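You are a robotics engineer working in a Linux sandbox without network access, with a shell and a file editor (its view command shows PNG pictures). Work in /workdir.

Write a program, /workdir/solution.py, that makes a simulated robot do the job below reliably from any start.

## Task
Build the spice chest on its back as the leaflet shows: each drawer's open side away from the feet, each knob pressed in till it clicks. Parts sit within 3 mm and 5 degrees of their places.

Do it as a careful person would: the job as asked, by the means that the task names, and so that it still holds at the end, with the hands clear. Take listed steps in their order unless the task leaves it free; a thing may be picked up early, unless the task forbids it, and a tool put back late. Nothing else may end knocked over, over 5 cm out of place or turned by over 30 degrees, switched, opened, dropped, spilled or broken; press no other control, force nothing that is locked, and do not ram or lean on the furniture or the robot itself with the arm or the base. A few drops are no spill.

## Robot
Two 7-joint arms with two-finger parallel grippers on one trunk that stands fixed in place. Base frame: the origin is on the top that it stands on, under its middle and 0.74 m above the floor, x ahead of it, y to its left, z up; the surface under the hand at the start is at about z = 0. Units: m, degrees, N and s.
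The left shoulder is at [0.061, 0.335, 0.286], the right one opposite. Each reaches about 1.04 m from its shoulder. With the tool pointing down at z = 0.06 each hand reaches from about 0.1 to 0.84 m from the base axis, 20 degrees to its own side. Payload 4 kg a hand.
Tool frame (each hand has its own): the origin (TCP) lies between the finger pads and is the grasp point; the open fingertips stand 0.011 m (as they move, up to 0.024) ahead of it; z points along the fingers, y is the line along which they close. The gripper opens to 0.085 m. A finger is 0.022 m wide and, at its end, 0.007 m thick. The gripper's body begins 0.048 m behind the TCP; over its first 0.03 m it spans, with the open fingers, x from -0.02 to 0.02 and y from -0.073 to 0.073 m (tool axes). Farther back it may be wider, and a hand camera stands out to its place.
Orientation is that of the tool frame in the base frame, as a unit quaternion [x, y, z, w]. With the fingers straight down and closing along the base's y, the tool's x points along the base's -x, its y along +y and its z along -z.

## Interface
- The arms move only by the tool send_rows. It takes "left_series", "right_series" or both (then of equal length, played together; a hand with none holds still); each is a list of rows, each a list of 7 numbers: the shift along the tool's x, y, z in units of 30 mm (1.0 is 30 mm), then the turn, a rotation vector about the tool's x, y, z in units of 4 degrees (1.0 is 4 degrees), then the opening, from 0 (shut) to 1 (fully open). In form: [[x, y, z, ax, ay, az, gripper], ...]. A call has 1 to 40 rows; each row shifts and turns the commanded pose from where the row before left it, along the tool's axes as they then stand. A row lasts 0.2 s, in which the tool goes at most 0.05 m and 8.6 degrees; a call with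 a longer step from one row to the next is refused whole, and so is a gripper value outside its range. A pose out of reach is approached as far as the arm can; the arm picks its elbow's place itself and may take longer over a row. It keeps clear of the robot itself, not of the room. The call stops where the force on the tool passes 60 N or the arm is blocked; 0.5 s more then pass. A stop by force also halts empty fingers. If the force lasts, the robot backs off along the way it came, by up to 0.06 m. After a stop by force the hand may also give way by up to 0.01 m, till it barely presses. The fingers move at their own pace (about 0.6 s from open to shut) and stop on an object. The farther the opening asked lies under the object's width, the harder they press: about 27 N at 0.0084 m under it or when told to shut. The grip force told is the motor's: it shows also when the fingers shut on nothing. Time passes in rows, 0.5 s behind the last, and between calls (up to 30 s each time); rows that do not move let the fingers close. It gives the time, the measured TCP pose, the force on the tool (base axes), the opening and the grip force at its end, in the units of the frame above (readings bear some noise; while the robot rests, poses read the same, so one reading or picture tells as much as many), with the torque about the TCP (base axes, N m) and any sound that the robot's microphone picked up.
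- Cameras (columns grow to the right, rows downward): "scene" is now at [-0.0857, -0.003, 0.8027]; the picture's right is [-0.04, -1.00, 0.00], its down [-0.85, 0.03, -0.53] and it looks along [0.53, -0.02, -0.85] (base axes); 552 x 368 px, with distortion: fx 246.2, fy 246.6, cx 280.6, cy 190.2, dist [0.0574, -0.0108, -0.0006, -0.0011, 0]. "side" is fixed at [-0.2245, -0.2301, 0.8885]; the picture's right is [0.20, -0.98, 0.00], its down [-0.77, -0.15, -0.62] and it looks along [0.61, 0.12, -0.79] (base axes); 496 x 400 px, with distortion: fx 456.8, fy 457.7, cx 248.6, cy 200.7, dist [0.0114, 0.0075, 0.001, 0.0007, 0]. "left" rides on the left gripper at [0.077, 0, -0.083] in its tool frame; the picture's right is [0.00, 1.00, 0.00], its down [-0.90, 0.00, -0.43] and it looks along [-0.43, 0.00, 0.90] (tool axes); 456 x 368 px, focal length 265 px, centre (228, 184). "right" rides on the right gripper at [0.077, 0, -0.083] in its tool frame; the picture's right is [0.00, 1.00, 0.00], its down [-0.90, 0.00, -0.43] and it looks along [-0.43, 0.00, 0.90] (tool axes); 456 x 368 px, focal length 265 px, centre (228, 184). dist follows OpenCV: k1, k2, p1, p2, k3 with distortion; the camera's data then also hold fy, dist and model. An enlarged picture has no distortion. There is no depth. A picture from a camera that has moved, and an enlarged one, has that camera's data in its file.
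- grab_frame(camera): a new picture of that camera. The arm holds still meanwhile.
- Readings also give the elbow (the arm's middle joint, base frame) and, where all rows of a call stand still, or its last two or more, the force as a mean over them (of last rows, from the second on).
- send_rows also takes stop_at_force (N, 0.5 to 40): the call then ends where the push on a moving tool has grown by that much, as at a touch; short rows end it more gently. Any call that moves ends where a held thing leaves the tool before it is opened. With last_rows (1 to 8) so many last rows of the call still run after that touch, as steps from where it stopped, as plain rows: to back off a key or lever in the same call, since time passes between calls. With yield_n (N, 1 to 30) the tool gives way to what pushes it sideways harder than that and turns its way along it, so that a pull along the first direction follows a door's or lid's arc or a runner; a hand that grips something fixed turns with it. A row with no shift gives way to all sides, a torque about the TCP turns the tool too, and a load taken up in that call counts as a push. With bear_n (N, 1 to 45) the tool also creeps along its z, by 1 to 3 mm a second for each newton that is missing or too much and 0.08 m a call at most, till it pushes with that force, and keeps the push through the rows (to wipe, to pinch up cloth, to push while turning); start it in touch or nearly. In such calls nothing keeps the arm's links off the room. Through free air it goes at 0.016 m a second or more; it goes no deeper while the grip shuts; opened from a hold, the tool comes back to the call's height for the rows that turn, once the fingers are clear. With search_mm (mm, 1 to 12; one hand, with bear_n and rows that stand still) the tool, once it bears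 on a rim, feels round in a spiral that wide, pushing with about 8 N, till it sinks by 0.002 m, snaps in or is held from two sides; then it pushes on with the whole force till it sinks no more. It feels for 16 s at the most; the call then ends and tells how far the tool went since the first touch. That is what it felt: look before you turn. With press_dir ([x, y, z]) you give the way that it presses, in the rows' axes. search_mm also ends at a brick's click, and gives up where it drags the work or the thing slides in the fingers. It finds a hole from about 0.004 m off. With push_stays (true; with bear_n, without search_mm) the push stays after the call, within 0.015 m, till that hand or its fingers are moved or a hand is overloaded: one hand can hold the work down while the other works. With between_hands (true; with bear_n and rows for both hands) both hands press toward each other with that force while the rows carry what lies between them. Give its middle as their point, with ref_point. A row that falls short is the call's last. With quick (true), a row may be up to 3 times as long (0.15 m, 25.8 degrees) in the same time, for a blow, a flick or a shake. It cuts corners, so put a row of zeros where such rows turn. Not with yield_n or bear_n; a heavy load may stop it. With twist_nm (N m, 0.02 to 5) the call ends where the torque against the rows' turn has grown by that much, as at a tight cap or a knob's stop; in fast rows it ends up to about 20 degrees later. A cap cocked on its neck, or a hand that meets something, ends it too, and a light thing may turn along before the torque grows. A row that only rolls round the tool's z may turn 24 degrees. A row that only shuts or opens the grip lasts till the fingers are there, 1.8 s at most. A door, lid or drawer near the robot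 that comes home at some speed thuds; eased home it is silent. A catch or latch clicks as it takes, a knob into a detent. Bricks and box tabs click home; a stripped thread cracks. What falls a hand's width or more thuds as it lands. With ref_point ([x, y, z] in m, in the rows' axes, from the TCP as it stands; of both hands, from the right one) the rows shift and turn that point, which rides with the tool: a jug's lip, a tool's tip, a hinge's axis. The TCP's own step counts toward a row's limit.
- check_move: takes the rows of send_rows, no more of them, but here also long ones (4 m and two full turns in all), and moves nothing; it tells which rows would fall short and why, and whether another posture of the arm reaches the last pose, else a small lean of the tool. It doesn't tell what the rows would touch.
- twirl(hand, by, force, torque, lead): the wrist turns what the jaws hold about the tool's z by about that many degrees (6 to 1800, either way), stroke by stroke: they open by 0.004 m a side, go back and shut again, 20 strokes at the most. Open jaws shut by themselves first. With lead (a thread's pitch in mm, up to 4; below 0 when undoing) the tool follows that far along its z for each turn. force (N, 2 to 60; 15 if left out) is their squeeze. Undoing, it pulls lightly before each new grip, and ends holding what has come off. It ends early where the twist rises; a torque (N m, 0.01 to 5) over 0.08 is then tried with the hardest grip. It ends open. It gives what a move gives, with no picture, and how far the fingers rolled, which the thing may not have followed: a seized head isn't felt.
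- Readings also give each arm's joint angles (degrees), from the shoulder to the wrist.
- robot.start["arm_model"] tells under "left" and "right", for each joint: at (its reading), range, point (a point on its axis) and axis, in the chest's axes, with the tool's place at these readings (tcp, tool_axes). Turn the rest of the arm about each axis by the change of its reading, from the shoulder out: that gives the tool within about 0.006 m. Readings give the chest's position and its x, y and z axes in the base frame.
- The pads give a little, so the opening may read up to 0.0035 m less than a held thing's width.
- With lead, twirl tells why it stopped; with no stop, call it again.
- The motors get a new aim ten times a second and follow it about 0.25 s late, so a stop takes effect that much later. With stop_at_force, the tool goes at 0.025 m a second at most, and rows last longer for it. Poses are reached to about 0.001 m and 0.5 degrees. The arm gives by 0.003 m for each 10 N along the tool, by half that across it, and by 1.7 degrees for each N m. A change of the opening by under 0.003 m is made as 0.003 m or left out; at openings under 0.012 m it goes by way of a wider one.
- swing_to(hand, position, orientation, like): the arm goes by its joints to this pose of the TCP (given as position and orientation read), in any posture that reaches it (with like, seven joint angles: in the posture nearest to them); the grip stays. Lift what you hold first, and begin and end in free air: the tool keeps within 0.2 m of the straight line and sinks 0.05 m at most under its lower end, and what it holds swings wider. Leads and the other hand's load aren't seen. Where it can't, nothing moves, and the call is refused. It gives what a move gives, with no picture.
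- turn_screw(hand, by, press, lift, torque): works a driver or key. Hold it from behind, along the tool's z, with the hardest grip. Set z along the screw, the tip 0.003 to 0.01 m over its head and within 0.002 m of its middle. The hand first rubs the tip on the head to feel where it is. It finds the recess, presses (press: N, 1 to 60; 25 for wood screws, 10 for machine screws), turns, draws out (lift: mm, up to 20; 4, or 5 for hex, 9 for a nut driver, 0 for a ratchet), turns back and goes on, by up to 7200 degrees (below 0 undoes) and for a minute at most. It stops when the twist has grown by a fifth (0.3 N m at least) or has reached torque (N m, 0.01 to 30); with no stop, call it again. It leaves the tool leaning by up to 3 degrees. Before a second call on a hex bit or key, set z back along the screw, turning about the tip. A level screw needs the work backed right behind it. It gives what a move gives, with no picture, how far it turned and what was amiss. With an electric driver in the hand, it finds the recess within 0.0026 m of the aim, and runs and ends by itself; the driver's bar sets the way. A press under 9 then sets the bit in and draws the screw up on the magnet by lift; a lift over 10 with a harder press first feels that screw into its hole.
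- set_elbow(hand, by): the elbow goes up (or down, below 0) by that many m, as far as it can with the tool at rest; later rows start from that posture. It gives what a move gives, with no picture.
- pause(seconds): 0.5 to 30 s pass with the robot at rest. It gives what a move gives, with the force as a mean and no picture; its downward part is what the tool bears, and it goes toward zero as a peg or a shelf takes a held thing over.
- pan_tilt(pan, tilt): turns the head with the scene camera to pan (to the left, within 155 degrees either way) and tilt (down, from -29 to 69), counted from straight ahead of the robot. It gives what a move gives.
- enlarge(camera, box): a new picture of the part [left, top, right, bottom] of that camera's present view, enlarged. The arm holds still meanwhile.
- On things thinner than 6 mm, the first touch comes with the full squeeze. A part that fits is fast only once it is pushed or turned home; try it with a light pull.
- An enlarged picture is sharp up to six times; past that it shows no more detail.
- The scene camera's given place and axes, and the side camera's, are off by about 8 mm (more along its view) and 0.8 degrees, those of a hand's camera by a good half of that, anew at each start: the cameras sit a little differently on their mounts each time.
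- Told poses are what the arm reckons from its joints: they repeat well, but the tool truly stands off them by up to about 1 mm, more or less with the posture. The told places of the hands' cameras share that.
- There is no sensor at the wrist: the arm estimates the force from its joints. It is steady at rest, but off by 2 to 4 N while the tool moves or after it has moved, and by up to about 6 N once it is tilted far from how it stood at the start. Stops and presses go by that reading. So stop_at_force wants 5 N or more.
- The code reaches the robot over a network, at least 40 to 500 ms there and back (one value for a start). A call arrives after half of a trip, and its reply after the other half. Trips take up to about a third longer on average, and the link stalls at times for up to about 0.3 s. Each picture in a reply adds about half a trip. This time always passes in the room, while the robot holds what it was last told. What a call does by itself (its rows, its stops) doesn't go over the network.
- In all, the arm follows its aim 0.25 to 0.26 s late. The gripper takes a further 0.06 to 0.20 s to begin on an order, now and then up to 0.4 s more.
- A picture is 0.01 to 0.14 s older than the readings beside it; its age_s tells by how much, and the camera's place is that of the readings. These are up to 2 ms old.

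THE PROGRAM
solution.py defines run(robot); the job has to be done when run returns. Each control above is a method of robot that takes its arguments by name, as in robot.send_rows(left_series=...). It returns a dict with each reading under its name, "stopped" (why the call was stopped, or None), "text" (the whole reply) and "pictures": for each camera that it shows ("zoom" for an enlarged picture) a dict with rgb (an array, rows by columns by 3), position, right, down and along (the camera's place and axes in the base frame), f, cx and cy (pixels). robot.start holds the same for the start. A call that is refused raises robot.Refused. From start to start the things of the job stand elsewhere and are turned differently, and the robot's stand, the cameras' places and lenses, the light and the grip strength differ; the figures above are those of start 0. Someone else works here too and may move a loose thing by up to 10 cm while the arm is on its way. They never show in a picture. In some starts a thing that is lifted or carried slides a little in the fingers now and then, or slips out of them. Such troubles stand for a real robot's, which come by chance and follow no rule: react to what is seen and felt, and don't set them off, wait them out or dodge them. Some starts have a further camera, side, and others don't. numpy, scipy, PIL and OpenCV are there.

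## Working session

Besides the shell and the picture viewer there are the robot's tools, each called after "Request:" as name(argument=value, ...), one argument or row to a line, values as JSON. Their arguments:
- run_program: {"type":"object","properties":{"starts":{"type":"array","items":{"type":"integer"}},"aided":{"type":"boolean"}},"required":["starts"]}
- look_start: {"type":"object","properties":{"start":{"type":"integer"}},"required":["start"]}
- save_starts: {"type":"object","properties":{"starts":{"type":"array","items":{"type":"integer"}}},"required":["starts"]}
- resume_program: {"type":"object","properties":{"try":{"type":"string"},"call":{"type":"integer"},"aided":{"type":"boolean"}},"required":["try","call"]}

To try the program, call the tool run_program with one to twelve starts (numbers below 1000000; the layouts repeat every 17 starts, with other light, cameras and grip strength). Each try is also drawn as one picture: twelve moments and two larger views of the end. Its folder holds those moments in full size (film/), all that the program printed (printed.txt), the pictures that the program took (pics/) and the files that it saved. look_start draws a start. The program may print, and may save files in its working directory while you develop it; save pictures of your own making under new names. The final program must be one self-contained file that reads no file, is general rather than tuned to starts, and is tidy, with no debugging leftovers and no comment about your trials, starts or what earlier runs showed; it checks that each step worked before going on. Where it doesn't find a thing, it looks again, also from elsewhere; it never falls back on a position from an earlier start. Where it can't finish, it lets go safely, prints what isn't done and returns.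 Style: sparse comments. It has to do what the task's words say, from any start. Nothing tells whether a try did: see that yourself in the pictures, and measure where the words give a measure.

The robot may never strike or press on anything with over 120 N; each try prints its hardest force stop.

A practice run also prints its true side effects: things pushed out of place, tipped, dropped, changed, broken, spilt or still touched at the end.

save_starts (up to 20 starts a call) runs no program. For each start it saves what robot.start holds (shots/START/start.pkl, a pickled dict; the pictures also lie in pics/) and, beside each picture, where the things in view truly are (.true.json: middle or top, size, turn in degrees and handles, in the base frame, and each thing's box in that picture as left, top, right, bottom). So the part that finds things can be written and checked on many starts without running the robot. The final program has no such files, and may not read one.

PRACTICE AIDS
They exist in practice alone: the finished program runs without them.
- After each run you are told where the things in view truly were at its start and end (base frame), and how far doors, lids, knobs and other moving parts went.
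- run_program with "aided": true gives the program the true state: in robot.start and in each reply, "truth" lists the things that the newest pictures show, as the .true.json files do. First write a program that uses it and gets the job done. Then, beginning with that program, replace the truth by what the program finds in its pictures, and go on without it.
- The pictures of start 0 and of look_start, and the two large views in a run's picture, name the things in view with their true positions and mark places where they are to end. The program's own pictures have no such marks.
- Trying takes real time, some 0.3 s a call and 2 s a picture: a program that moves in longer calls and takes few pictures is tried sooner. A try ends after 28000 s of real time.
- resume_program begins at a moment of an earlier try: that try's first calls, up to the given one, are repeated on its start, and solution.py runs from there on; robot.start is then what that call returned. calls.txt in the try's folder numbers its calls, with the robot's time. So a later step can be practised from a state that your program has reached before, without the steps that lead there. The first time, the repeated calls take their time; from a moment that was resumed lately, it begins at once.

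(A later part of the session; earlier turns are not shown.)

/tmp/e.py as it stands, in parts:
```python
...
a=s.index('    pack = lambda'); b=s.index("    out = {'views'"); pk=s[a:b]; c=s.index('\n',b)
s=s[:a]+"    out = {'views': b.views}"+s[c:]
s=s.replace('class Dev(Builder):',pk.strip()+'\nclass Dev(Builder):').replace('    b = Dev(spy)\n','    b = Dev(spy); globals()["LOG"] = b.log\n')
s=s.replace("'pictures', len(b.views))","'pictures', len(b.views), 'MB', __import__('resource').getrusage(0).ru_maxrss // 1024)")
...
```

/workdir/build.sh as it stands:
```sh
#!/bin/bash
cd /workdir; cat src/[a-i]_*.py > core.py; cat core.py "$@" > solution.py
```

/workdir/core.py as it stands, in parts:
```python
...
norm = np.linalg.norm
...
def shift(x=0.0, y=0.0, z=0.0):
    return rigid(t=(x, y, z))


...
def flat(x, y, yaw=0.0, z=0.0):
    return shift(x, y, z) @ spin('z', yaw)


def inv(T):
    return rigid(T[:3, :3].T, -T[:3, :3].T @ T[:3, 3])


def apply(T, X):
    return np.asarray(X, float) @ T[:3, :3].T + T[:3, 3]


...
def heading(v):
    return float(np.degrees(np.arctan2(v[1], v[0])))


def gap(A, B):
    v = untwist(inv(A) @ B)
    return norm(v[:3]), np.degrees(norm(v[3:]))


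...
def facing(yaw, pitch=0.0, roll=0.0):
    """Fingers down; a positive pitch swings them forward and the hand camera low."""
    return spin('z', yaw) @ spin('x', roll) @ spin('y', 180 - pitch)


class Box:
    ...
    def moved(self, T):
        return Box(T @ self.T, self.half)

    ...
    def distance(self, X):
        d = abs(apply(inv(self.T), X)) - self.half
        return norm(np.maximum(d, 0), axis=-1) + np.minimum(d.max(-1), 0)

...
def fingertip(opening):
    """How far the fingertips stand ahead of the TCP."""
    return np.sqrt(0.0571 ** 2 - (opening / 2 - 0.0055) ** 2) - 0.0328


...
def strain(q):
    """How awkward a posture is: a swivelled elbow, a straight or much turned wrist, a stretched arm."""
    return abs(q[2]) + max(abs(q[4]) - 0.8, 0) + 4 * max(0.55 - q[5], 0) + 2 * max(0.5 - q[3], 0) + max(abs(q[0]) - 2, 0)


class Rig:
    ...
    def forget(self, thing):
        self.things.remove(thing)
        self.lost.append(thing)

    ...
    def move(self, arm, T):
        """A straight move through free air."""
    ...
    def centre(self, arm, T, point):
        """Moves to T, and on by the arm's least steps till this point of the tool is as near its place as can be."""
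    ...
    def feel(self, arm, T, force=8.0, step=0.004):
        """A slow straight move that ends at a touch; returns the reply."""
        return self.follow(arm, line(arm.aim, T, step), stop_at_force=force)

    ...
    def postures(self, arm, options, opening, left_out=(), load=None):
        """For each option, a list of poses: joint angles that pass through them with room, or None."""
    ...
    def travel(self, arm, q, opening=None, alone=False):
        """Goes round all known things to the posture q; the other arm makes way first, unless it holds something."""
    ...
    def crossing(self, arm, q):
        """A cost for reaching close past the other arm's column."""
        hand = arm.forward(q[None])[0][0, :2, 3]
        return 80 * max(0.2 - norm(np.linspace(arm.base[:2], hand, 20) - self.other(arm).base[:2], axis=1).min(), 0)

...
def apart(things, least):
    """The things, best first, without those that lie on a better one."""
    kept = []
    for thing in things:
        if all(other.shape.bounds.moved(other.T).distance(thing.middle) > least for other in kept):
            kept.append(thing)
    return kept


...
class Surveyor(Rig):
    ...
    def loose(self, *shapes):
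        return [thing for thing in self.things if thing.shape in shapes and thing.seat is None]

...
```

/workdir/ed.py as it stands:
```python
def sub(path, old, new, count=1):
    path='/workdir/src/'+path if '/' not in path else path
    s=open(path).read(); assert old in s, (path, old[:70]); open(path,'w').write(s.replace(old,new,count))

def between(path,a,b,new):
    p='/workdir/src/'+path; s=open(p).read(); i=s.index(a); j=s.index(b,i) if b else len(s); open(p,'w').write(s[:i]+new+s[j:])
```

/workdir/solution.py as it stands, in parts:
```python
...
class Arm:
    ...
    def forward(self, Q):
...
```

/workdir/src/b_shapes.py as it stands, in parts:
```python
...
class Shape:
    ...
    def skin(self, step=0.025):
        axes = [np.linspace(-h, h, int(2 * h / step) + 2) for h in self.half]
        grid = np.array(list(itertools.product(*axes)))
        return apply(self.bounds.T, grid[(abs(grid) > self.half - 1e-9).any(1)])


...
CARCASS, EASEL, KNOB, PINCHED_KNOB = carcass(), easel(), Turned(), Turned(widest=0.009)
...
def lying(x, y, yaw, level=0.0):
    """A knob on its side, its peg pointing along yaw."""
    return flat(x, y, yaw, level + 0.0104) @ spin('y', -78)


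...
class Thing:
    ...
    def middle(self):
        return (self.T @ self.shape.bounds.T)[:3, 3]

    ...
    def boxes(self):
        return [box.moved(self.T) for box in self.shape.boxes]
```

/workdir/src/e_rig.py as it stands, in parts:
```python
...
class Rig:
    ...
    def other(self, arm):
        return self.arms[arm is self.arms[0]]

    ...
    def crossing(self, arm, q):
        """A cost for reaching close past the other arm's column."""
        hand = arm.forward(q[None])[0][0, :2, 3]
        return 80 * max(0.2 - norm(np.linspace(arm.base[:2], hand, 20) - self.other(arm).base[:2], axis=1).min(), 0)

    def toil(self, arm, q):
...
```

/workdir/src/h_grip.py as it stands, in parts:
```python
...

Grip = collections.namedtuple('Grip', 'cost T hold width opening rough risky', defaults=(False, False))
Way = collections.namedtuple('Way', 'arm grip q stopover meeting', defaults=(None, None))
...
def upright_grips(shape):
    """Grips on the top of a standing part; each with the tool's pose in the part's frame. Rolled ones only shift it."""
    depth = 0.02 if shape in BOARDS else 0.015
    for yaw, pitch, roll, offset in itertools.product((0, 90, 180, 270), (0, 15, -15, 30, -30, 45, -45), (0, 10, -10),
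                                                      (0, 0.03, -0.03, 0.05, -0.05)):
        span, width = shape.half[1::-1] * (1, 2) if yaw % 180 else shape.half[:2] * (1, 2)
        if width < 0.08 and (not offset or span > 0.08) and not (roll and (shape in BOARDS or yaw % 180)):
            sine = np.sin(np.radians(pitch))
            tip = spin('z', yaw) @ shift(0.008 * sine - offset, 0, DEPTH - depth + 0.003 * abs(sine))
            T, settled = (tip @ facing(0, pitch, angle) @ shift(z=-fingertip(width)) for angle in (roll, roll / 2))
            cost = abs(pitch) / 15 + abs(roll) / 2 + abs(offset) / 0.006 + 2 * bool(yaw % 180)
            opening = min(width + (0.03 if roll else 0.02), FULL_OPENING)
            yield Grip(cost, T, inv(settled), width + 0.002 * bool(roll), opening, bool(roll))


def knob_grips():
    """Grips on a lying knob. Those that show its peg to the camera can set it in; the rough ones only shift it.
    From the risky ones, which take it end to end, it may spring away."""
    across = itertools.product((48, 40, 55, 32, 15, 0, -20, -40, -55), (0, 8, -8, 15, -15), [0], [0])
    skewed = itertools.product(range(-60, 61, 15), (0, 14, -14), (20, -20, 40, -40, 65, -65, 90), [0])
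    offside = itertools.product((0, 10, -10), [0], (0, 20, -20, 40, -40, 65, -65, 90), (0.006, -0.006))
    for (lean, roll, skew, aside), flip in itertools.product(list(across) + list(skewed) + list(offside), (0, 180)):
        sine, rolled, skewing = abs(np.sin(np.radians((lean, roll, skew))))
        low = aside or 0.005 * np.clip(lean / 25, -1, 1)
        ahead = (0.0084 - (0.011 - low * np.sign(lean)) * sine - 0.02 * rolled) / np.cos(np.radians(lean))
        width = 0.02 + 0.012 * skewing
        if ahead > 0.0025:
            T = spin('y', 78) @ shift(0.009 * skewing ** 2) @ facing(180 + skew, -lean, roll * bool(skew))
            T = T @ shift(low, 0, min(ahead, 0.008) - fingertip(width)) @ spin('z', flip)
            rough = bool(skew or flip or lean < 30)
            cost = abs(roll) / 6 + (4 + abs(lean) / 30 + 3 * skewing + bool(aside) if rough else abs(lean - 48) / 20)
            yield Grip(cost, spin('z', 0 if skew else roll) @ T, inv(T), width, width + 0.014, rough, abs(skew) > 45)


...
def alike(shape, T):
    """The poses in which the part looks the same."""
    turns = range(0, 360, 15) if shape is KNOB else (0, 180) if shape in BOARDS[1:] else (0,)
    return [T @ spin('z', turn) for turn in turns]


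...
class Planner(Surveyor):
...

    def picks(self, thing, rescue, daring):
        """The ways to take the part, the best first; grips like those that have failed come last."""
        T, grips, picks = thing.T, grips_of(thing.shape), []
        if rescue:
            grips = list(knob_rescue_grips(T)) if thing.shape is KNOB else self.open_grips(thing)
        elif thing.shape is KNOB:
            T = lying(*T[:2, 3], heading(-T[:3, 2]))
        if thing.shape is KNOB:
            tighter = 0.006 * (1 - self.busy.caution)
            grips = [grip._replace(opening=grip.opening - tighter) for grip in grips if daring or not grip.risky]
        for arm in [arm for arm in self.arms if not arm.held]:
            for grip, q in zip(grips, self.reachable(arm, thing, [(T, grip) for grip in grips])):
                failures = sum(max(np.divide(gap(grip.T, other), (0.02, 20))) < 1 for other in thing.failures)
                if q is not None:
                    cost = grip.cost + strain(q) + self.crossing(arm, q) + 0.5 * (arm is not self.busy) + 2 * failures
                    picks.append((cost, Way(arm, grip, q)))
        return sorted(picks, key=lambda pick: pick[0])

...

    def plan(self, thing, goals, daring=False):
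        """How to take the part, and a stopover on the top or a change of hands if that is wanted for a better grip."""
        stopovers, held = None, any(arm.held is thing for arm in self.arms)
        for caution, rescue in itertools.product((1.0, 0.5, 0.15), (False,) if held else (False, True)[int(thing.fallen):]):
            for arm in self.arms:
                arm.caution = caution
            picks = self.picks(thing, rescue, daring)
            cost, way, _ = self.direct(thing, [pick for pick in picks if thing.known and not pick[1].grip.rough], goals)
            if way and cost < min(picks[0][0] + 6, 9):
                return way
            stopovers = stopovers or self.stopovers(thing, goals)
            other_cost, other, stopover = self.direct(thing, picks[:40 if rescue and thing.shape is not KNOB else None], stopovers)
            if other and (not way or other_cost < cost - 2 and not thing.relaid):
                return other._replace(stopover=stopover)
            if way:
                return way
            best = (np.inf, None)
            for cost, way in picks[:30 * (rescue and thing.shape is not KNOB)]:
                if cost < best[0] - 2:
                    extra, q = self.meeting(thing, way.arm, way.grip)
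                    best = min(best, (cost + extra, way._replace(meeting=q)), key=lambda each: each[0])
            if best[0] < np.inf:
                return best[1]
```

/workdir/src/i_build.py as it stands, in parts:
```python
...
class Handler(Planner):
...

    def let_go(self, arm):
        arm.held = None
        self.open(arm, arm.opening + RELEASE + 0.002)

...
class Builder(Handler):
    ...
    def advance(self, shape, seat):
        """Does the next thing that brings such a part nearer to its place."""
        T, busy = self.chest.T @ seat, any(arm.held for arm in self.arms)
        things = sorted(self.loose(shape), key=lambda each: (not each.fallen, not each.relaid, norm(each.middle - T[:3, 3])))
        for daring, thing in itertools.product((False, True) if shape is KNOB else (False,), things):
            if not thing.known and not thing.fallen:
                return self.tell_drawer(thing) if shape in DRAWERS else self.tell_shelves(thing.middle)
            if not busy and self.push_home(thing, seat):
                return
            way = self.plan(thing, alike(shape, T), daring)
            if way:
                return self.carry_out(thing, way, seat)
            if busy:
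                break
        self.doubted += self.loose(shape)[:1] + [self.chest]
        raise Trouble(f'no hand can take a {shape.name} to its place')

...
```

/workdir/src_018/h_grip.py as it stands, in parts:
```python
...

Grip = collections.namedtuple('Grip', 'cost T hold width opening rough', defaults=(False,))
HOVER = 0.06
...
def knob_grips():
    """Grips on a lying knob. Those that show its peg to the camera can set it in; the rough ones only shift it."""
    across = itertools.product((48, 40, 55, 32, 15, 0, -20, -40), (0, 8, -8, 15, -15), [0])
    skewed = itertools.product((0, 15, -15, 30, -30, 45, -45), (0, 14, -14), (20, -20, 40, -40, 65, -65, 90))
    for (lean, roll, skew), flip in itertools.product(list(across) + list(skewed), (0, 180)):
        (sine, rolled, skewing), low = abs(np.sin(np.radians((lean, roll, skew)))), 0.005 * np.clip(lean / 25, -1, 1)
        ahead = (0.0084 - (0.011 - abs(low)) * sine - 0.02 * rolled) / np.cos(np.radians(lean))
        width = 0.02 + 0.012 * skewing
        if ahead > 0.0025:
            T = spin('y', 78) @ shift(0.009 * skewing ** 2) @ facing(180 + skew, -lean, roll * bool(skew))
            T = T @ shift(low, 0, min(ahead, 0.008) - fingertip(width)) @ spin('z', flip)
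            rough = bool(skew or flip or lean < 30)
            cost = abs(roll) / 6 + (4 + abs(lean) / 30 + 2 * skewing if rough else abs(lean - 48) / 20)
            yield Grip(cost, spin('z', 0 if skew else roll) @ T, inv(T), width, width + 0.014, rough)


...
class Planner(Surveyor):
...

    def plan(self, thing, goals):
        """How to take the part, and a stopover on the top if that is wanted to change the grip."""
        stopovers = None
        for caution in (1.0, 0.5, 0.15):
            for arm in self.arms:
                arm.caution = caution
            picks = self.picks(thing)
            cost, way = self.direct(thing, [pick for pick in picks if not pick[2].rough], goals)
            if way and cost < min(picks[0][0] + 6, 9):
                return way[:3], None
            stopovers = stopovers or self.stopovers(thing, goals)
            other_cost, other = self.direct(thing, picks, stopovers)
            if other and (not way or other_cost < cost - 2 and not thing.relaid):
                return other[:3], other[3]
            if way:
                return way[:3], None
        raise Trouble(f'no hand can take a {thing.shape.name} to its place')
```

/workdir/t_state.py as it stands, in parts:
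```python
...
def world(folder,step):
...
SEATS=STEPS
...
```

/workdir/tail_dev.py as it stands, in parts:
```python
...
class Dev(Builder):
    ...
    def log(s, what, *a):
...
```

```bash
cd /workdir && export OPENBLAS_NUM_THREADS=1 && sed -n 196,221p src/b_shapes.py && grep -n "def room" -A26 src/c_arm.py && grep -n "HOVER =" src/*.py && grep -n "def skin" -A8 src/b_shapes.py && cat tail_dev.py | head -90
```

```text
def about_middle(T):
    return shift(z=DEPTH / 2) @ T @ shift(z=-DEPTH / 2)


class Thing:
    def __init__(self, shape, T):
        self.shape, self.T = shape, T
        self.seat = None
        self.known = shape not in DRAWERS + (SINGLE_SHELF,)
        self.relaid = False
        self.failures = []

    @property
    def middle(self):
        return (self.T @ self.shape.bounds.T)[:3, 3]

    @property
    def fallen(self):
        """Whether it is otherwise than upright or, for a knob, on its side on the top."""
        if self.shape is KNOB:
            return abs(self.T[2, 3] - 0.0104) > 0.002 or abs(self.T[2, 2] - 0.21) > 0.15
        return self.T[2, 2] < 0.998 or self.T[2, 3] > 0.01

    def boxes(self):
        return [box.moved(self.T) for box in self.shape.boxes]
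135:    def room(self, Q, opening, boxes, others, load=None, margin=0.0):
136-        """For each posture, the least distance to anything beyond the room wanted; below 0 is too close."""
137-        T, pivots, _ = self.forward(Q)
138-        hand = hand_spheres(opening)
139-        fingers = len(hand) - len(BODY_SPHERES)
140-        if load is not None:
141-            hand = np.vstack([hand, np.c_[load, np.tile((0, 0.012), (len(load), 1))]])
142-        links, radii = self.links(pivots)
143-        on_hand = np.einsum('nij,mj->nmi', T[:, :3, :3], hand[:, :3]) + T[:, None, :3, 3]
144-        X = np.concatenate([on_hand, links], 1)
145-        size = np.r_[hand[:, 3] + hand[:, 4] * self.caution, radii + 0.02]
146-        least = (X[..., 2] - size)[:, fingers:].min(1)
147-        low, high = X.min((0, 1)) - 0.12, X.max((0, 1)) + 0.12
148-        for box in boxes:
149-            corners = box.corners()
150-            if (corners.min(0) < high).all() and (corners.max(0) > low).all():
151-                least = np.minimum(least, (box.distance(X) - size - margin * (np.arange(len(size)) < len(hand))).min(1))
152-        for spheres, count in ((np.vstack([others, MAST]), len(size)), (self.column, len(hand))):
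153-            squares = (X[:, :count] ** 2).sum(2)[..., None] + (spheres[:, :3] ** 2).sum(1)
154-            d = np.sqrt(np.maximum(squares - 2 * X[:, :count] @ spheres[:, :3].T, 0))
155-            least = np.minimum(least, (d - spheres[:, 3] - size[:count, None]).min((1, 2)))
156-        d = norm(on_hand[:, :, None] - links[:, None, :5], axis=3) - radii[:5] - size[:len(hand), None]
157-        return np.minimum(least, d.min((1, 2)))
158-
src/c_arm.py:5:HOVER = 0.06
54:    def skin(self, step=0.025):
55-        axes = [np.linspace(-h, h, int(2 * h / step) + 2) for h in self.half]
56-        grid = np.array(list(itertools.product(*axes)))
57-        return apply(self.bounds.T, grid[(abs(grid) > self.half - 1e-9).any(1)])
58-
59-
60-class Turned(Shape):
61-    """The knob: origin in the middle of the head, z from the peg to the head."""
62-    PROFILE = np.array([(-25, 0), (-25, 2.7), (-23.45, 3.9), (-16, 3.9), (-16, 6.95), (-14.5, 6.95), (-12, 4.95),


import io, os, pickle, sys, traceback
np.set_printoptions(suppress=True, linewidth=200, precision=2)
SHAPES = {s.name: s for s in (CARCASS, EASEL, KNOB, RACK, BLOCK) + BOARDS + DRAWERS}
class Spy:
    def __init__(s, robot):
        s._r = robot; s.start = dict(robot.start); s.Refused = robot.Refused; s.n = 0; s.last = robot.start
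    def __getattr__(s, name):
        def f(**a):
            s.n += 1
            try: reply = getattr(s._r, name)(**a)
            except s.Refused as e:
                s.n -= 1; note('REFUSED', name, str(e)[:200]); raise
            if 'clock' in reply: s.last = reply
            if reply.get('stopped') or reply.get('heard'): note('  call', s.n, name, brief(reply['text']))
            return reply
        return f
LOGFILE = open('log.txt', 'w')
def note(*a): print(*a, file=LOGFILE, flush=True)
def brief(text): return ' '.join(l for l in text.split('\n') if not l.startswith(('left_', 'right_', 'chest', 'head', 'clock', 'left joints', 'right joints'))).replace('; the commanded pose is now the measured one', '')[:300]
def tellT(shape, T): return ((Thing(shape, T).middle * 1000).round(0).tolist(), round(heading(T[:3, 0])), round(np.degrees(np.arccos(np.clip(T[2, 2], -1, 1)))))
def setting(name, default=None): return open('/workdir/' + name).read().strip() if os.path.exists('/workdir/' + name) else default
pack = lambda k, x: cv2.imencode('.png', np.ascontiguousarray(x))[1] if k == 'rgb' else cv2.imencode('.png', (x * 5000).astype(np.uint16))[1] if k == 'clear' else x
class Dev(Builder):
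    def finish(s, first):
        for n, (shape, seat) in list(enumerate(STEPS))[first:int(setting('dev_last', 99))]:
            s.log('step', n); s.install(shape, seat)
        s.retire()
    views = []; states = {}; reviews = []
    def look(s, *a, **k):
        v = super().look(*a, **k)
        s.views.append((s.robot.n, {k: pack(k, x) for k, x in v.__dict__.items() if k not in ('image', 'camera', 'fingers')}, v.camera.name, [(b_.T, b_.half) for b_ in v.fingers])); return v
    def truth(s, camera):
        tr = s.robot.grab_frame(camera=camera)['truth']; return tr['things'] if isinstance(tr, dict) else tr
    def state(s):
        return dict(things=[(t.shape.name, {k: v for k, v in t.__dict__.items() if k != 'shape'}) for t in s.things], cameras={n: dict(c.__dict__) for n, c in s.cameras.items()},
                    ground=getattr(s, 'ground', None), n=s.robot.n, grips=[a.grip for a in s.arms], busy=s.arms.index(s.busy))
    def log(s, what, *a):
        aided = 'truth' in s.robot.start
        if what == 'TROUBLE' and not isinstance(a[0], (Trouble, str)): traceback.print_exc(file=LOGFILE)
        if what == 'review': s.reviews.append((s.robot.n, a, s.state()))
        if what == 'step': s.states[a[0]] = pickle.dumps(s.state()); pickle.dump(s.states, open('states.pkl', 'wb'))
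        if what in ('above', 'done'):
            if not aided or not os.path.exists('/workdir/dev_truth'): return
            arm, seat = a
            tr = s.truth(arm.name)
            ch = [t for t in tr if 'carcass' in t['name']]
            if not ch: return
            C = flat(*ch[0]['centre'][:2], ch[0]['yaw']); P = C @ seat
            tr = [t for t in tr if 'carcass' not in t['name']]
            t = max(tr, key=lambda t: t['centre'][2] - 5 * norm(np.array(t['centre'][:2]) - P[:2, 3]))
            a = (t['name'], apply(inv(P), t['centre']) * 1000, (t['yaw'] - heading(P[:3, 0]) + 90) % 180 - 90, t.get('tilt'))
        if what == 'seek':
            a = (a[0].name, tellT(a[0], a[1])) + a[2:]
        if what in ('review', 'TROUBLE') and aided and s.lost:
            a += ('lost', [(t.shape.name, tellT(t.shape, t.T)) for t in s.lost])
            if what == 'review': a += tuple((t['name'], t['centre'], t['yaw'], t.get('tilt')) for t in s.truth('scene') if any(x.shape.name in t['name'] for x in s.lost))
        if what == 'chest': a = (a[0], a[1][:3, 3] * 1000, heading(a[1][:3, 0]))
        if what == 'down': a = a[1:]
        if what == 'route':
            if a[1]: return
            a = (a[0].name, 'NONE', np.degrees(a[0].q).round(), np.degrees(a[2]).round(), a[0].T[:3, 3], s.room(a[0], a[0].q[None], a[0].opening, load=a[0].load(), parked=False))
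        if what == 'swept':
            if a[1][0] < 0.005 and not a[4]: return
            a = (a[0].name, np.round(a[1], 3), np.degrees(a[0].q).round(), np.degrees(a[2]).round(), brief(a[3]))
        note(f'[{s.robot.n} {s.robot.last["clock"]:.0f}s]', what, *[round(float(x), 4) if isinstance(x, (float, np.floating)) else x for x in a])
def run(robot):
    spy = Spy(robot); resumed = robot.start['clock'] > 1
    if resumed:
        folder, step = open('/workdir/dev_resume').read().split()[:2]
        st = pickle.loads(pickle.load(open(f'/workdir/runs/{folder}/states.pkl', 'rb'))[int(step)])
        spy.start['pictures'] = {n: dict(f=1, cx=0, cy=0, rgb=np.zeros((2, 2, 3))) for n in st['cameras']}
    b = Dev(spy); globals()["LOG"] = b.log
    try:
        if resumed:
            for n, c in st['cameras'].items(): b.cameras[n].__dict__.update(c)
            for name, d in st['things']:
                t = Thing(SHAPES[name], d['T']); t.__dict__.update(d); t.known = t.known or (t.shape not in DRAWERS and 'failures' not in d); b.things.append(t)
            b.easel, b.chest = b.things[:2]; b.unknown = []; b.ground = st['ground']; spy.n = st['n']; b.busy = b.arms[st['busy']]
            for arm, g in zip(b.arms, st['grips']): arm.grip = g
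            if os.path.exists('/workdir/dev_hook.py'): exec(open('/workdir/dev_hook.py').read(), globals(), locals())
            b.finish(int(step))
        else:
            b.prepare(); b.finish(0)
    except Exception:
        traceback.print_exc(file=LOGFILE); print(traceback.format_exc()[-200:])
    note('calibration', [(untwist(c.mount) * (1000, 1000, 1000, 57, 57, 57)).round(2) for c in b.cameras.values()])
    out = {'views': b.views}
    out['reviews'] = b.reviews
```

```bash
cd /workdir && export OPENBLAS_NUM_THREADS=1 && cp -r src src_040pre && PYTHONPATH=. python3 - <<'E'
from ed import *
sub('h_grip.py',"""'cost T hold width opening rough risky', defaults=(False, False))""","""'cost T hold width opening rough', defaults=(False,))""")
sub('h_grip.py','''only shift it.
    From the risky ones, which take it end to end, it may spring away."""''','''only shift it."""''')
sub('h_grip.py',"(20, -20, 40, -40, 65, -65, 90), [0])","(20, -20, 40, -40), [0])")
sub('h_grip.py',"(0, 20, -20, 40, -40, 65, -65, 90), (0.006","(0, 20, -20, 40, -40), (0.006")
sub('h_grip.py',"""width + 0.014, rough, abs(skew) > 45)""","""width + 0.014, rough)""")
sub('h_grip.py',"""    def picks(self, thing, rescue, daring):""","""    def picks(self, thing, rescue):""")
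sub('h_grip.py',"""        if thing.shape is KNOB:
            tighter = 0.006 * (1 - self.busy.caution)
            grips = [grip._replace(opening=grip.opening - tighter) for grip in grips if daring or not grip.risky]
""","""            grips = [grip._replace(opening=grip.opening - 0.006 * (1 - self.busy.caution)) for grip in grips]
""")
sub('h_grip.py',"""    def plan(self, thing, goals, daring=False):""","""    def plan(self, thing, goals):""")
sub('h_grip.py',"""self.picks(thing, rescue, daring)""","""self.picks(thing, rescue)""")
sub('i_build.py',"""        for daring, thing in itertools.product((False, True) if shape is KNOB else (False,), things):
""","""        for thing in things:
""")
sub('i_build.py',"self.plan(thing, alike(shape, T), daring)","self.plan(thing, alike(shape, T))")
sub('i_build.py',"""        self.doubted += self.loose(shape)[:1] + [self.chest]
""","""        if shape is KNOB and any(self.shove(knob) for knob in things if not knob.fallen):
            return
        self.doubted += things[:1] + [self.chest]
""")
sub('i_build.py',"""    def let_go(self, arm):
""",'''    def shove(self, knob):
        """Pushes a knob that no grip reaches into the open with shut fingers; False if there is no way to."""
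        arm, q, T, step = self.plan_shove(knob)
        if arm:
            self.log('shove', arm.name, arm.caution, knob.middle * 1000, step * 1000)
            knob.failures.append(inv(knob.T) @ T)
            self.travel(arm, q, 0.0)
            self.centre(arm, T @ shift(z=-0.035), (0, 0, 0.035))
            self.feel(arm, T)
            self.log('beside', (arm.T[:3, 3] - T[:3, 3]) * 1000)
            if gap(arm.T, T)[0] < 0.003:
                self.feel(arm, shift(*step) @ T)
                knob.T = shift(*(arm.T - T)[:2, 3]) @ knob.T
            self.forget(knob)
            self.move(arm, arm.T @ shift(z=-HOVER))
        return bool(arm)

    def let_go(self, arm):
''')
sub('h_grip.py',"""    def plan(self, thing, goals):""",'''    def shoves(self, knob):
        """Straight pushes that give the knob more room, each as its cost, the tool's pose behind the knob, and the step."""
        level = lying(*knob.T[:2, 3], heading(-knob.T[:3, 2]))
        X = apply(level, [(0, side * radius, height) for height, radius in KNOB.PROFILE for side in (-1, 1)])
        lengths, inside = np.arange(0, 0.1, 0.005), lambda spot: cv2.pointPolygonTest(self.ground, spot[:2].tolist(), True)
        for yaw in range(0, 360, 15):
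            frame = flat(*knob.middle[:2], yaw)
            steps, back = np.outer(lengths, frame[:3, 0]), apply(inv(frame), X)[:, 0].min()
            room = np.min([box.distance(X + steps[:, None]) for box in self.boxes(knob)]
                          + [norm((X + steps[:, None] - arm.base)[..., :2], axis=2) - 0.1 for arm in self.arms], axis=(0, 2))
            free = np.minimum.accumulate(room) > min(room[0], 0.003) - 0.002
            free &= [inside(knob.middle + step) > min(inside(knob.middle), 0) - 0.03 for step in steps]
            gains = np.where(free, np.minimum(room, room[0] + 0.03) - room[0] - 0.15 * lengths, -1)
            for pitch, roll, aside, turn in itertools.product((0, 15, -15, 30, -30), (0, 20, -20), (0, 0.006, -0.006), (90, -90)):
                if gains.max() > 0.002:
                    tip = shift(back - 0.017, aside, 0.003 + abs(pitch) / 5000 + abs(roll) / 8000) @ facing(turn, pitch, roll)
                    cost = abs(pitch) / 20 + abs(roll) / 10 + abs(aside) / 0.004 - gains.max() / 0.005
                    yield cost, frame @ tip @ shift(z=-fingertip(0)), steps[gains.argmax()]

    def plan_shove(self, knob):
        """The best of the shoves: the arm, its posture above the start, the tool's pose there, and the step."""
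        shoves, ways = list(self.shoves(knob)), []
        paths = [[T @ shift(z=-HOVER), T @ shift(z=-HOVER / 2)] + [shift(*step * share) @ T for share in np.linspace(0, 1, 5)]
                 + [shift(*step) @ T @ shift(z=-HOVER)] for _, T, step in shoves]
        for caution in (1.0, 0.4):
            for arm in self.arms * bool(shoves):
                arm.caution = caution
                for (cost, T, step), Q in zip(shoves, self.postures(arm, paths, 0.0, (knob,))):
                    if Q is not None:
                        cost += strain(Q[0]) + self.crossing(arm, Q[0]) + 2 * knob.failed(inv(knob.T) @ T)
                        ways.append((cost, arm, Q[0], T, step))
            if ways:
                return min(ways, key=lambda way: way[0])[1:]
        return None, None, None, None

    def plan(self, thing, goals):''')
sub('h_grip.py',"""                failures = sum(max(np.divide(gap(grip.T, other), (0.02, 20))) < 1 for other in thing.failures)
""","")
sub('h_grip.py',"""cost = grip.cost + strain(q) + self.crossing(arm, q) + 0.5 * (arm is not self.busy) + 2 * failures
                    picks.append((cost, Way(arm, grip, q)))""","""cost = grip.cost + strain(q) + self.crossing(arm, q) + 0.5 * (arm is not self.busy)
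                    picks.append((cost + 2 * thing.failed(grip.T), Way(arm, grip, q)))""")
sub('b_shapes.py',"""    def boxes(self):
        return [box.moved(self.T) for box in self.shape.boxes]
""",'''    def boxes(self):
        return [box.moved(self.T) for box in self.shape.boxes]

    def failed(self, T):
        """How often a hand has failed at about this pose in the thing's frame."""
        return sum(max(np.divide(gap(T, other), (0.02, 20))) < 1 for other in self.failures)
''')
E
./build.sh tail_dev.py; cat > t_feas3.py <<'E'
from t_state import *
import os
def solve(s):
    out=[]; n=0
    while s.loose(KNOB):
        ks=sorted(s.loose(KNOB),key=lambda k:norm(k.middle-s.chest.middle)); way=None
        for k in ks:
            way=s.plan(k,alike(KNOB,s.chest.T@SEATS[11][1]))
            if way: break
        if not way:
            for k in ks:
                arm,q,T,step=s.plan_shove(k)
                if arm: break
            n+=1
            if not arm or n>4: out.append(f'FAIL{(k.middle[:2]*1000).round()}'); break
            out.append(f'SHOVE{(k.middle[:2]*1000).round()}{(step[:2]*1000).round()}c{arm.caution}z{T[:3,2]}'); k.T=shift(*step)@k.T; continue
        out.append(f"{way.grip.cost:.1f}/{way.arm.caution}"+'S'*(way.stopover is not None)); s.things.remove(k)
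    return out
if __name__=='__main__':
  for folder in sys.argv[1:]:
    try: m,s=world(folder,9)
    except Exception as e: print(folder,'skip',e); continue
    t0=time.time(); print(folder,*solve(s),round(time.time()-t0),flush=True)
E
cat > t_feas2.py <<'E'
from t_feas3 import *
rng=np.random.default_rng(int(sys.argv[1]))
for folder in sys.argv[2:]:
    m,s=world(folder,9); ks=s.loose(KNOB); P=np.array([k.middle[:2] for k in ks]); out=[]
    for k in ks: s.things.remove(k)
    n=0
    while n<20:
        p=P[rng.integers(len(P))]+rng.normal(size=2)*0.05; th=Thing(KNOB,lying(*p,rng.uniform(0,360)))
        X=apply(th.T,KNOB.skin(.005)); ds=[(min(b.distance(X).min() for b in t.boxes()),t.shape.name) for t in s.things]+[(norm((X-a.base)[:,:2],axis=1).min()-.05,'col') for a in s.arms]
        ds.sort()
        if ds[0][0]<0 or ds[0][0]>.012 or p[0]<.07: continue
        n+=1; s.things.append(th); r=solve(s)
        if len(r)>1 or 'FAIL' in r[0]: print(folder,*r,[(round(float(d)*1000),nm[:5]) for d,nm in ds[:2]],flush=True)
        if th in s.things: s.things.remove(th)
    print(folder,'done',flush=True)
E
(timeout 560 python3 t_feas3.py 035_start45 039_start62 > /tmp/a.txt 2>&1;  timeout 450 python3 t_feas2.py 1 039_start5{4..7} >> /tmp/a.txt 2>&1) &  timeout 560 python3 t_feas2.py 2 039_start{58..62} > /tmp/b.txt 2>&1; wait; cat /tmp/a.txt /tmp/b.txt
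```

```text
Still running in the background as job /tmp/bash_jobs.1000/e8738ce9a38f (pid 6391).
```

```bash
cat /tmp/bash_jobs.1000/e8738ce9a38f/stdout /tmp/bash_jobs.1000/e8738ce9a38f/stderr
```

```text
035_start45 0.8/1.0 0.0/1.0 0.8/1.0 2.1/1.0 SHOVE[ 282. -204.][ 58. -16.]c0.4z[-0.25  0.34 -0.91] 5.5/1.0S SHOVE[ 159. -159.][ -0. -65.]c1.0z[ 0. -0. -1.] 5.3/1.0S 96
039_start62 2.1/1.0 6.9/0.15S 0.0/1.0 0.8/1.0 2.1/1.0 SHOVE[ 158. -160.][ -0. -65.]c1.0z[ 0. -0. -1.] 5.3/1.0S 41
039_start54 SHOVE[212. 339.][-24.   6.]c1.0z[-0.13 -0.48 -0.87] 7.9/0.5S [(2, 'carca'), (15, 'long ')]
039_start54 SHOVE[174. 538.][ 0. 65.]c1.0z[-0.   -0.34 -0.94] 4.7/1.0S [(0, 'knob '), (157, 'rack')]
039_start54 SHOVE[171. 326.][ 3. -4.]c1.0z[-0.28 -0.51 -0.81] FAIL[173. 322.] [(1, 'carca'), (19, 'long ')]
039_start54 done
039_start55 FAIL[128. 341.] [(9, 'col'), (55, 'carca')]
039_start55 FAIL[127. 351.] [(9, 'col'), (53, 'carca')]
039_start55 FAIL[132. 323.] [(3, 'col'), (42, 'carca')]
039_start55 SHOVE[152. 444.][-25.  92.]c1.0z[-0.48 -0.13 -0.87] 4.7/1.0S [(5, 'knob '), (79, 'col')]
039_start55 FAIL[127. 313.] [(1, 'col'), (51, 'carca')]
039_start55 SHOVE[394. 460.][ 21. -77.]c1.0z[-0. -0. -1.] 4.0/1.0S [(7, 'rack'), (109, 'carca')]
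039_start55 done
039_start56 FAIL[168. 112.] [(1, 'carca'), (9, 'doubl')]
039_start56 SHOVE[ 76. 267.][ 48. -13.]c1.0z[-0.16  0.56 -0.81] 5.3/1.0S [(4, 'col'), (88, 'carca')]
039_start56 done
039_start57 SHOVE[346. 167.][25. 92.]c1.0z[-0.34 -0.25 -0.91] 2.1/1.0 [(0, 'rack'), (58, 'carca')]
039_start58 done
039_start59 SHOVE[183. -11.][ 0. 80.]c1.0z[ 0.26 -0.   -0.97] 4.0/1.0S [(0, 'carca'), (33, 'long ')]
039_start59 SHOVE[404. 211.][ 25. -92.]c1.0z[ 0.  0. -1.] 0.8/1.0 [(4, 'rack'), (152, 'knob ')]
039_start59 SHOVE[125. 350.][ 0. 30.]c1.0z[-0.5   0.   -0.87] 7.4/1.0S [(8, 'col'), (86, 'knob ')]
039_start59 done
039_start60 SHOVE[442. -18.][ 0. 80.]c1.0z[ 0.26 -0.   -0.97] 0.8/1.0 [(7, 'carca'), (30, 'shall')]
039_start60 SHOVE[ 447. -172.][ -0. -80.]c1.0z[ 0.26 -0.   -0.97] 4.0/1.0S [(10, 'carca'), (33, 'shall')]
039_start60 SHOVE[ 446. -163.][ -0. -85.]c1.0z[ 0.26 -0.   -0.97] 0.0/1.0 [(8, 'carca'), (31, 'shall')]
039_start60 done
039_start61 SHOVE[413. 318.][22. 82.]c1.0z[-0.25  0.07 -0.97] 4.0/1.0S [(7, 'carca'), (17, 'doubl')]
039_start61 SHOVE[174. 497.][ 0. 95.]c1.0z[-0.   -0.34 -0.94] 4.7/1.0S [(4, 'knob '), (100, 'rack')]
039_start61 SHOVE[211. 395.][75.  0.]c1.0z[ 0.   -0.5  -0.87] 6.9/1.0S [(5, 'knob '), (11, 'carca')]
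039_start61 FAIL[117. 292.] [(1, 'col'), (62, 'carca')]
039_start61 FAIL[135. 298.] [(11, 'col'), (46, 'carca')]
039_start61 SHOVE[105. 275.][40.  0.]c1.0z[ 0.    0.5  -0.87] 6.0/0.5S [(1, 'col'), (83, 'carca')]
039_start61 done
039_start62 SHOVE[ 153. -156.][-14. -53.]c1.0z[ 0. -0. -1.] 5.3/1.0S [(3, 'knob '), (50, 'rack')]
039_start62 SHOVE[446.  -4.][92. 25.]c1.0z[ 0.13 -0.48 -0.87] 5.5/1.0S [(3, 'carca'), (12, 'singl')]
039_start62 done
```

```bash
cd /workdir && export OPENBLAS_NUM_THREADS=1 && PYTHONPATH=. python3 - <<'E'
from ed import *
sub('h_grip.py',"min(inside(knob.middle), 0) - 0.03 for","min(inside(knob.middle), 0) - 0.015 for")
E
./build.sh tail_dev.py; grep "step 9" runs/039_start62/log.txt runs/035_start45/log.txt; echo "035_start45 9" > dev_resume; cat br.sh
```

```text
runs/039_start62/log.txt:[428 926s] step 9
runs/035_start45/log.txt:[397 799s] step 9
#!/bin/bash
# br.sh folder: only the notable lines
python3 - "$@" <<'P'
import sys,re
for f in sys.argv[1:]:
    L=open(f'/workdir/runs/{f}/log.txt').read().split('\n'); print('==',f); pecks=0; out=[]
    for l in L:
        m=re.match(r'\[(\d+) (\d+)s\] (\w+) ?(.*)',l)
        if not m:
            if l.strip() and not l.startswith(('  call','calib')) and not re.match(r' *[~^]',l): print(l[:170])
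            elif re.search('thud|pop|blocked|60 N|REFUSED|fell short',l): print(l[:120])
            continue
        n,t,w,r=m.groups(); nums=[float(x) for x in re.findall(r'-?\d+\.?\d*(?:e-?\d+)?',r)]
        show=w=='block' and nums[0]<.75 and int(n)>58 or w in('TROUBLE','review','seek','route','swept') or w=='plan' and ('stopover' in r or 'meeting' in r or ' 1.0 ' not in r+' ' )
        show|= w=='hold' and (nums[1]<.62 or max(map(abs,nums[2:5]))>3.5) or w=='chest' and nums[0]<.7 or w=='home' and (nums[0]<.65 or max(map(abs,nums[1:4]))>1.7) or w=='sight' and (nums[0]<.6 or nums[1]>.1 or max(map(abs,nums[2:4]))>4) or w=='hole' and nums[0]<.8 or w=='retrace' and ('False' in r or nums[0]<.5) or w=='thumb' and 'snap' not in r
        if w=='step': step=r; pecks=0
        if w=='near': last=r
        if w=='down': pecks+=1
        if w=='step' or w=='done': pass
        if w=='down' and 'step' in dir():
            z=nums[0]
            if '[' not in r.split(' [')[0] and len(nums)==4 and z>(-4.2 if int(step)>8 else -5.4): show=True
        if show: print(f'{n}/{step if "step" in dir() else ""}',w,r[:150])
    print('last',[l for l in L if l.startswith('[')][-1][:80])
P
```

Request:
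resume_program(
  try="035_start45",
  call=397,
)

```text
start 45: the program ran to its end; ended at 1452 s after 286 calls; force stops 0; side effects: none; picture: runs/040_start45/film.png
truly, at the start (base frame, m): spice chest carcass middle [0.474, -0.12, 0.047], turned -90.0 degrees; single groove shelf middle [0.241, -0.026, 0.046], turned 3.0 degrees; double groove shelf middle [0.239, 0.016, 0.046], turned 3.0 degrees; wide divider middle [0.199, -0.07, 0.046], turned 3.0 degrees; narrow divider middle [0.289, -0.065, 0.046], turned 3.0 degrees; long drawer box middle [0.667, -0.269, 0.04], turned -107.0 degrees; deep drawer box middle [0.793, -0.153, 0.04], turned -63.0 degrees; deep drawer box middle [0.685, -0.101, 0.04], turned -31.0 degrees; shallow drawer box middle [0.72, 0.037, 0.04], turned 83.0 degrees; shallow drawer box middle [0.866, 0.053, 0.04], turned -104.0 degrees; turned walnut knob middle [0.281, -0.205, 0.008], turned -164.0 degrees; turned walnut knob middle [0.407, 0.079, 0.008], turned -161.0 degrees; turned walnut knob middle [0.558, 0.091, 0.008], turned -32.0 degrees; turned walnut knob middle [0.158, -0.16, 0.008], turned 26.0 degrees; turned walnut knob middle [0.204, -0.24, 0.008], turned -81.0 degrees; turned walnut knob middle [0.182, 0.08, 0.008], turned -1.0 degrees
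truly, at the end (base frame, m): spice chest carcass middle [0.474, -0.12, 0.047], turned -90.0 degrees; single groove shelf middle [0.461, -0.119, 0.046], turned -90.0 degrees; double groove shelf middle [0.513, -0.12, 0.046], turned 90.0 degrees; wide divider middle [0.487, -0.119, 0.046], turned 179.0 degrees; narrow divider middle [0.535, -0.12, 0.046], turned 180.0 degrees; long drawer box middle [0.431, -0.119, 0.046], turned -90.0 degrees; deep drawer box middle [0.487, -0.162, 0.046], turned -90.0 degrees; deep drawer box middle [0.487, -0.076, 0.046], turned -90.0 degrees; shallow drawer box middle [0.536, -0.077, 0.046], turned -90.0 degrees; shallow drawer box middle [0.535, -0.164, 0.046], turned -90.0 degrees; turned walnut knob middle [0.536, -0.077, 0.093], turned -106.0 degrees; turned walnut knob middle [0.432, -0.076, 0.093], turned -136.0 degrees; turned walnut knob middle [0.487, -0.076, 0.093], turned -121.0 degrees; turned walnut knob middle [0.535, -0.164, 0.093], turned 134.0 degrees; turned walnut knob middle [0.431, -0.163, 0.093], turned -150.0 degrees; turned walnut knob middle [0.487, -0.162, 0.093], turned 36.0 degrees
clock 1452.4 calls 683 pictures 36 MB 976
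```

```bash
cd /workdir && ./br.sh 040_start45; grep -n -A6 "shove" runs/040_start45/log.txt | cut -c1-200
```

```text
== 040_start45
544/13 review [ 0.34 -0.22  0.01] knob
544/13 seek knob ([324.0, -214.0, 9.0], -171, 76) 0.9218
544/13 plan knob right 4.6667 1.0 stopover 
625/14 review [ 0.16 -0.22  0.01] knob
625/14 seek knob ([155.0, -217.0, 7.0], 123, 78) 0.8026
625/14 plan knob right 5.3333 1.0 stopover 
last [675 1430s] thumb [ 1.11 -0.83  0.26] [-3.7  2.5 17.9] snap
66:[517 1030s] shove right 0.4 [ 282.41 -204.46    8.61] [ 57.96 -15.53   0.  ]
67-[528 1090s] near 0 [ 0.   -0.08 -0.12] [ 0.1  -0.16 -0.13]
68-[529 1092s] beside [-0.36 -0.14  0.28]
69-[544 1124s] review [ 0.34 -0.22  0.01] knob
70-[544 1124s] retrace rack 0.8534 True
71-[544 1124s] retrace carcass 0.778 True
72-[544 1124s] block 0.9295 [ 241.94 -155.69    8.74]
--
95:[594 1227s] shove left 1.0 [ 158.93 -158.86    8.91] [ -0. -65.   0.]
96-[600 1255s] near 1 [-0.2   0.33  0.13] [ 0.34  0.11 -0.23]
97-[601 1257s] beside [ 0.07 -0.02 -0.23]
98-[625 1318s] review [ 0.16 -0.22  0.01] knob
99-[625 1318s] retrace rack 0.6405 True
100-[625 1318s] block 0.8089 [ 244.19 -155.99    8.68]
101-[625 1318s] seek knob ([155.0, -217.0, 7.0], 123, 78) 0.8026
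```

```bash
cd /workdir && grep -h -B1 -A1 "NONE" runs/039_start5[79]/log.txt | cut -c1-220 | head -40; grep -c NONE runs/03[59]*/log.txt | grep -v ":0"; grep -n "^MAST" -A2 src/*.py
```

```text
[348 778s] step 7
[348 778s] route left NONE [ 47.  26.  -1.  99.   0.  54. -56.] [132.  35.   0.  94.  32.  63.  58.] [0.36 0.   0.17] [0.06]
[349 782s] route left NONE [ 47.  22.  -1.  94.   0.  64. -56.] [132.  35.   0.  94.  32.  63.  58.] [0.36 0.   0.23] [0.16]
[350 788s] route left NONE [  72.   52.    8.   42.   -6.   86. -118.] [132.  35.   0.  94.  32.  63.  58.] [ 0.28 -0.28  0.21] [0.08]
[351 791s] route left NONE [  72.   52.    8.   42.   -6.   86. -118.] [ 142.   44.    0.   91.   40.   71. -136.] [ 0.28 -0.28  0.21] [0.08]
[352 794s] route left NONE [  72.   52.    8.   43.   -6.   85. -118.] [ 142.   44.    0.   91.   40.   71. -136.] [ 0.28 -0.28  0.21] [0.08]
[353 796s] route left NONE [  72.   52.    8.   43.   -6.   85. -118.] [ 142.   44.    0.   91.   40.   71. -136.] [ 0.28 -0.28  0.21] [0.08]
[354 799s] route left NONE [  72.   52.    8.   43.   -6.   85. -118.] [133.  29.   0. 105.  38.  52.  64.] [ 0.28 -0.28  0.21] [0.08]
[355 802s] route left NONE [  72.   52.    8.   42.   -6.   86. -118.] [133.  29.   0. 105.  38.  52.  64.] [ 0.28 -0.28  0.21] [0.08]
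[356 806s] route left NONE [  72.   52.    8.   42.   -6.   86. -118.] [133.  29.   0. 105.  38.  52.  64.] [ 0.28 -0.28  0.21] [0.08]
[362 821s] hollow shallow drawer -1 1.0 0.0222
--
[513 1157s] grip 0.0192 0.02 [-0.09 -0.5   0.02 -0.23 -0.08 -0.08]
[514 1158s] route left NONE [130.  61. -41. 142.  60.  75. 143.] [56. 36.  0. 79. -2. 87. -5.] [0.06 0.15 0.07] [-0.01]
[517 1170s] swept left [ 0.01 56.36] [ 62.  16. -48. 140.  28.  74. 137.] [56. 36.  0. 79. -2. 87. -5.] left hand out of reach, approached as far as the arm can: row 5 (row 5: the arm would meet the robot's body; short b
--
[569 1267s] plan knob left 6.184 1.0 stopover 
[569 1267s] route left NONE [ 38.  27. -15.  99.   8.  55. -26.] [158.  46.  35. 131.  -2.  48.  35.] [0.35 0.   0.17] [0.04]
[570 1274s] route left NONE [ 37.  23. -15.  93.   7.  65. -24.] [158.  46.  35. 131.  -2.  48.  35.] [0.36 0.   0.23] [0.1]
[571 1280s] route left NONE [ 42.  52. -17.  60.  11. 101.  -6.] [158.  46.  35. 131.  -2.  48.  35.] [ 0.37 -0.01  0.17] [0.04]
[572 1284s] TROUBLE the left arm finds no way
--
[568 1366s] TROUBLE a knob slipped out of the left hand
[569 1368s] route left NONE [ 32.  56.   8.  44. -25. 115.  84.] [ 32.  44.   0.  53.  -9.  98. 148.] [0.44 0.01 0.22] [0.01]
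[569 1368s] route left NONE [ 32.  56.   8.  44. -25. 115.  84.] [ 32.  44.   0.  53.  -9.  98. 148.] [0.44 0.01 0.22] [0.01]
[569 1368s] route left NONE [ 32.  56.   8.  44. -25. 115.  84.] [ 32.  44.   0.  53.  -9.  98. 148.] [0.44 0.01 0.22] [0.01]
[569 1368s] route left NONE [ 32.  56.   8.  44. -25. 115.  84.] [ 56.  53.   0.  39.  13. 106.  36.] [0.44 0.01 0.22] [0.01]
[569 1368s] route left NONE [ 32.  56.   8.  44. -25. 115.  84.] [ 56.  53.   0.  39.  13. 106.  36.] [0.44 0.01 0.22] [0.01]
[569 1368s] route left NONE [ 32.  56.   8.  44. -25. 115.  84.] [ 56.  53.   0.  39.  13. 106.  36.] [0.44 0.01 0.22] [0.01]
[569 1368s] route left NONE [ 32.  56.   8.  44. -25. 115.  84.] [ 21.  43.   0.  60. -17.  92. -50.] [0.44 0.01 0.22] [0.01]
[569 1368s] route left NONE [ 32.  56.   8.  44. -25. 115.  84.] [ 21.  43.   0.  60. -17.  92. -50.] [0.44 0.01 0.22] [0.01]
[569 1368s] route left NONE [ 32.  56.   8.  44. -25. 115.  84.] [ 21.  43.   0.  60. -17.  92. -50.] [0.44 0.01 0.22] [0.01]
[569 1368s] route left NONE [ 32.  56.   8.  44. -25. 115.  84.] [67. 26.  0. 90. 24. 69. 73.] [0.44 0.01 0.22] [0.01]
[569 1368s] route left NONE [ 32.  56.   8.  44. -25. 115.  84.] [67. 26.  0. 90. 24. 69. 73.] [0.44 0.01 0.22] [0.01]
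[569 1368s] route left NONE [ 32.  56.   8.  44. -25. 115.  84.] [67. 26.  0. 90. 24. 69. 73.] [0.44 0.01 0.22] [0.01]
[569 1368s] route left NONE [ 32.  56.   8.  44. -25. 115.  84.] [ 16.  16.   0. 106. -27.  55. -92.] [0.44 0.01 0.22] [0.01]
[569 1368s] route left NONE [ 32.  56.   8.  44. -25. 115.  84.] [ 16.  16.   0. 106. -27.  55. -92.] [0.44 0.01 0.22] [0.01]
[569 1368s] route left NONE [ 32.  56.   8.  44. -25. 115.  84.] [ 16.  16.   0. 106. -27.  55. -92.] [0.44 0.01 0.22] [0.01]
[571 1400s] plan knob left 4.0 1.0 stopover 
runs/035_start49/log.txt:9
runs/039_start57/log.txt:13
runs/039_start59/log.txt:15
src/c_arm.py:7:MAST = np.array([(-0.012 - 0.09 * z, 0, z, 0.057) for z in np.arange(0.03, 0.9, 0.05)])
src/c_arm.py-8-BODY_SPHERES = [(0, -0.015, -0.07, 0.024), (0, 0.015, -0.07, 0.024), (0, 0, -0.115, 0.043), (0, 0, -0.16, 0.042),
src/c_arm.py-9-                (0, 0, -0.2, 0.042), (0, 0, -0.25, 0.046), (0, 0, -0.305, 0.052), (-0.042, 0, -0.1, 0.024),
```

```bash
cd /workdir && export OPENBLAS_NUM_THREADS=1 && PYTHONPATH=. python3 - <<'E'
from ed import *
sub('e_rig.py','''        """A cost for reaching close past the other arm's column."""
        hand = arm.forward(q[None])[0][0, :2, 3]
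        return 80 * max(0.2 - norm(np.linspace(arm.base[:2], hand, 20) - self.other(arm).base[:2], axis=1).min(), 0)
''','''        """A cost for reaching close past the other arm's column, or behind the mast."""
        hand = arm.forward(q[None])[0][0, :2, 3]
        berth = norm(np.linspace(arm.base[:2], hand, 20) - self.other(arm).base[:2], axis=1).min()
        return 80 * max(0.2 - berth, 0) + 8 * (hand[0] < 0 and hand[1] * arm.side < 0.25)
''')
E
cat final.py; cat tail_final.py; python3 final.py; wc solution.py; python3 -c "import solution"; awk 'length>125' solution.py | wc -l
```

```text
import ast,glob,re,sys
src=''.join(open(f).read() for f in sorted(glob.glob('/workdir/src/[a-i]_*.py')))+open('/workdir/tail_final.py').read()
lines=src.split('\n'); drop=set()
for n in ast.walk(ast.parse(src)):
    if isinstance(n,ast.Expr) and isinstance(n.value,ast.Call) and ast.unparse(n.value.func)=='self.log': drop|=set(range(n.lineno-1,n.end_lineno))
out='\n'.join(l for i,l in enumerate(lines) if i not in drop and not l.endswith('#dev'))
out=re.sub(r'\n\n+(# ---)',r'\n\n\n\1',out); out=re.sub(r'\n{4,}','\n\n\n',out)
tree=ast.parse(out); open('/workdir/solution.py','w').write(out)
names=[n.id for n in ast.walk(tree) if isinstance(n,ast.Name) and isinstance(n.ctx,ast.Load)]+[n.attr for n in ast.walk(tree) if isinstance(n,ast.Attribute) and isinstance(n.ctx,ast.Load)]
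for n in ast.walk(tree):
    if isinstance(n,(ast.FunctionDef,ast.ClassDef)) and n.name not in names and n.name not in('run','__init__'): print('unused def',n.name)
    if isinstance(n,ast.Attribute) and isinstance(n.ctx,ast.Store) and n.attr not in names: print('unused attr',n.attr)
    if isinstance(n,ast.FunctionDef):
        st={m.id for m in ast.walk(n) if isinstance(m,ast.Name) and isinstance(m.ctx,ast.Store)}|{a.arg for a in n.args.args}
        ld={m.id for m in ast.walk(n) if isinstance(m,ast.Name) and isinstance(m.ctx,ast.Load)}
        if st-ld-{'_','self'}: print('unused in',n.name,st-ld-{'_','self'})
for n in tree.body:
    if isinstance(n,ast.Assign):
        for m in ast.walk(n.targets[0]):
            if isinstance(m,ast.Name) and m.id not in names: print('unused const',m.id)
print(len(out.split('\n')),'lines; longest',max(map(len,out.split('\n'))))


def run(robot):
    builder = Builder(robot)
    try:
        builder.prepare()
        for shape, seat in STEPS:
            builder.install(shape, seat)
    except Exception as error:
        print('Stopped:', error)
    builder.retire()
    left = [shape.name for shape, seat in STEPS if not builder.filled(shape, seat)]
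    print('Not fitted: ' + ', '.join(left) if left else 'The spice chest is built.')
2506 lines; longest 135
  2505  16411 133173 solution.py
11
```

```bash
cd /workdir && ./build.sh tail_dev.py; df -h /workdir | tail -1; du -sh runs
```

```text
/dev/vda        252G  6.6G   75G   9% /
4.9G	runs
```

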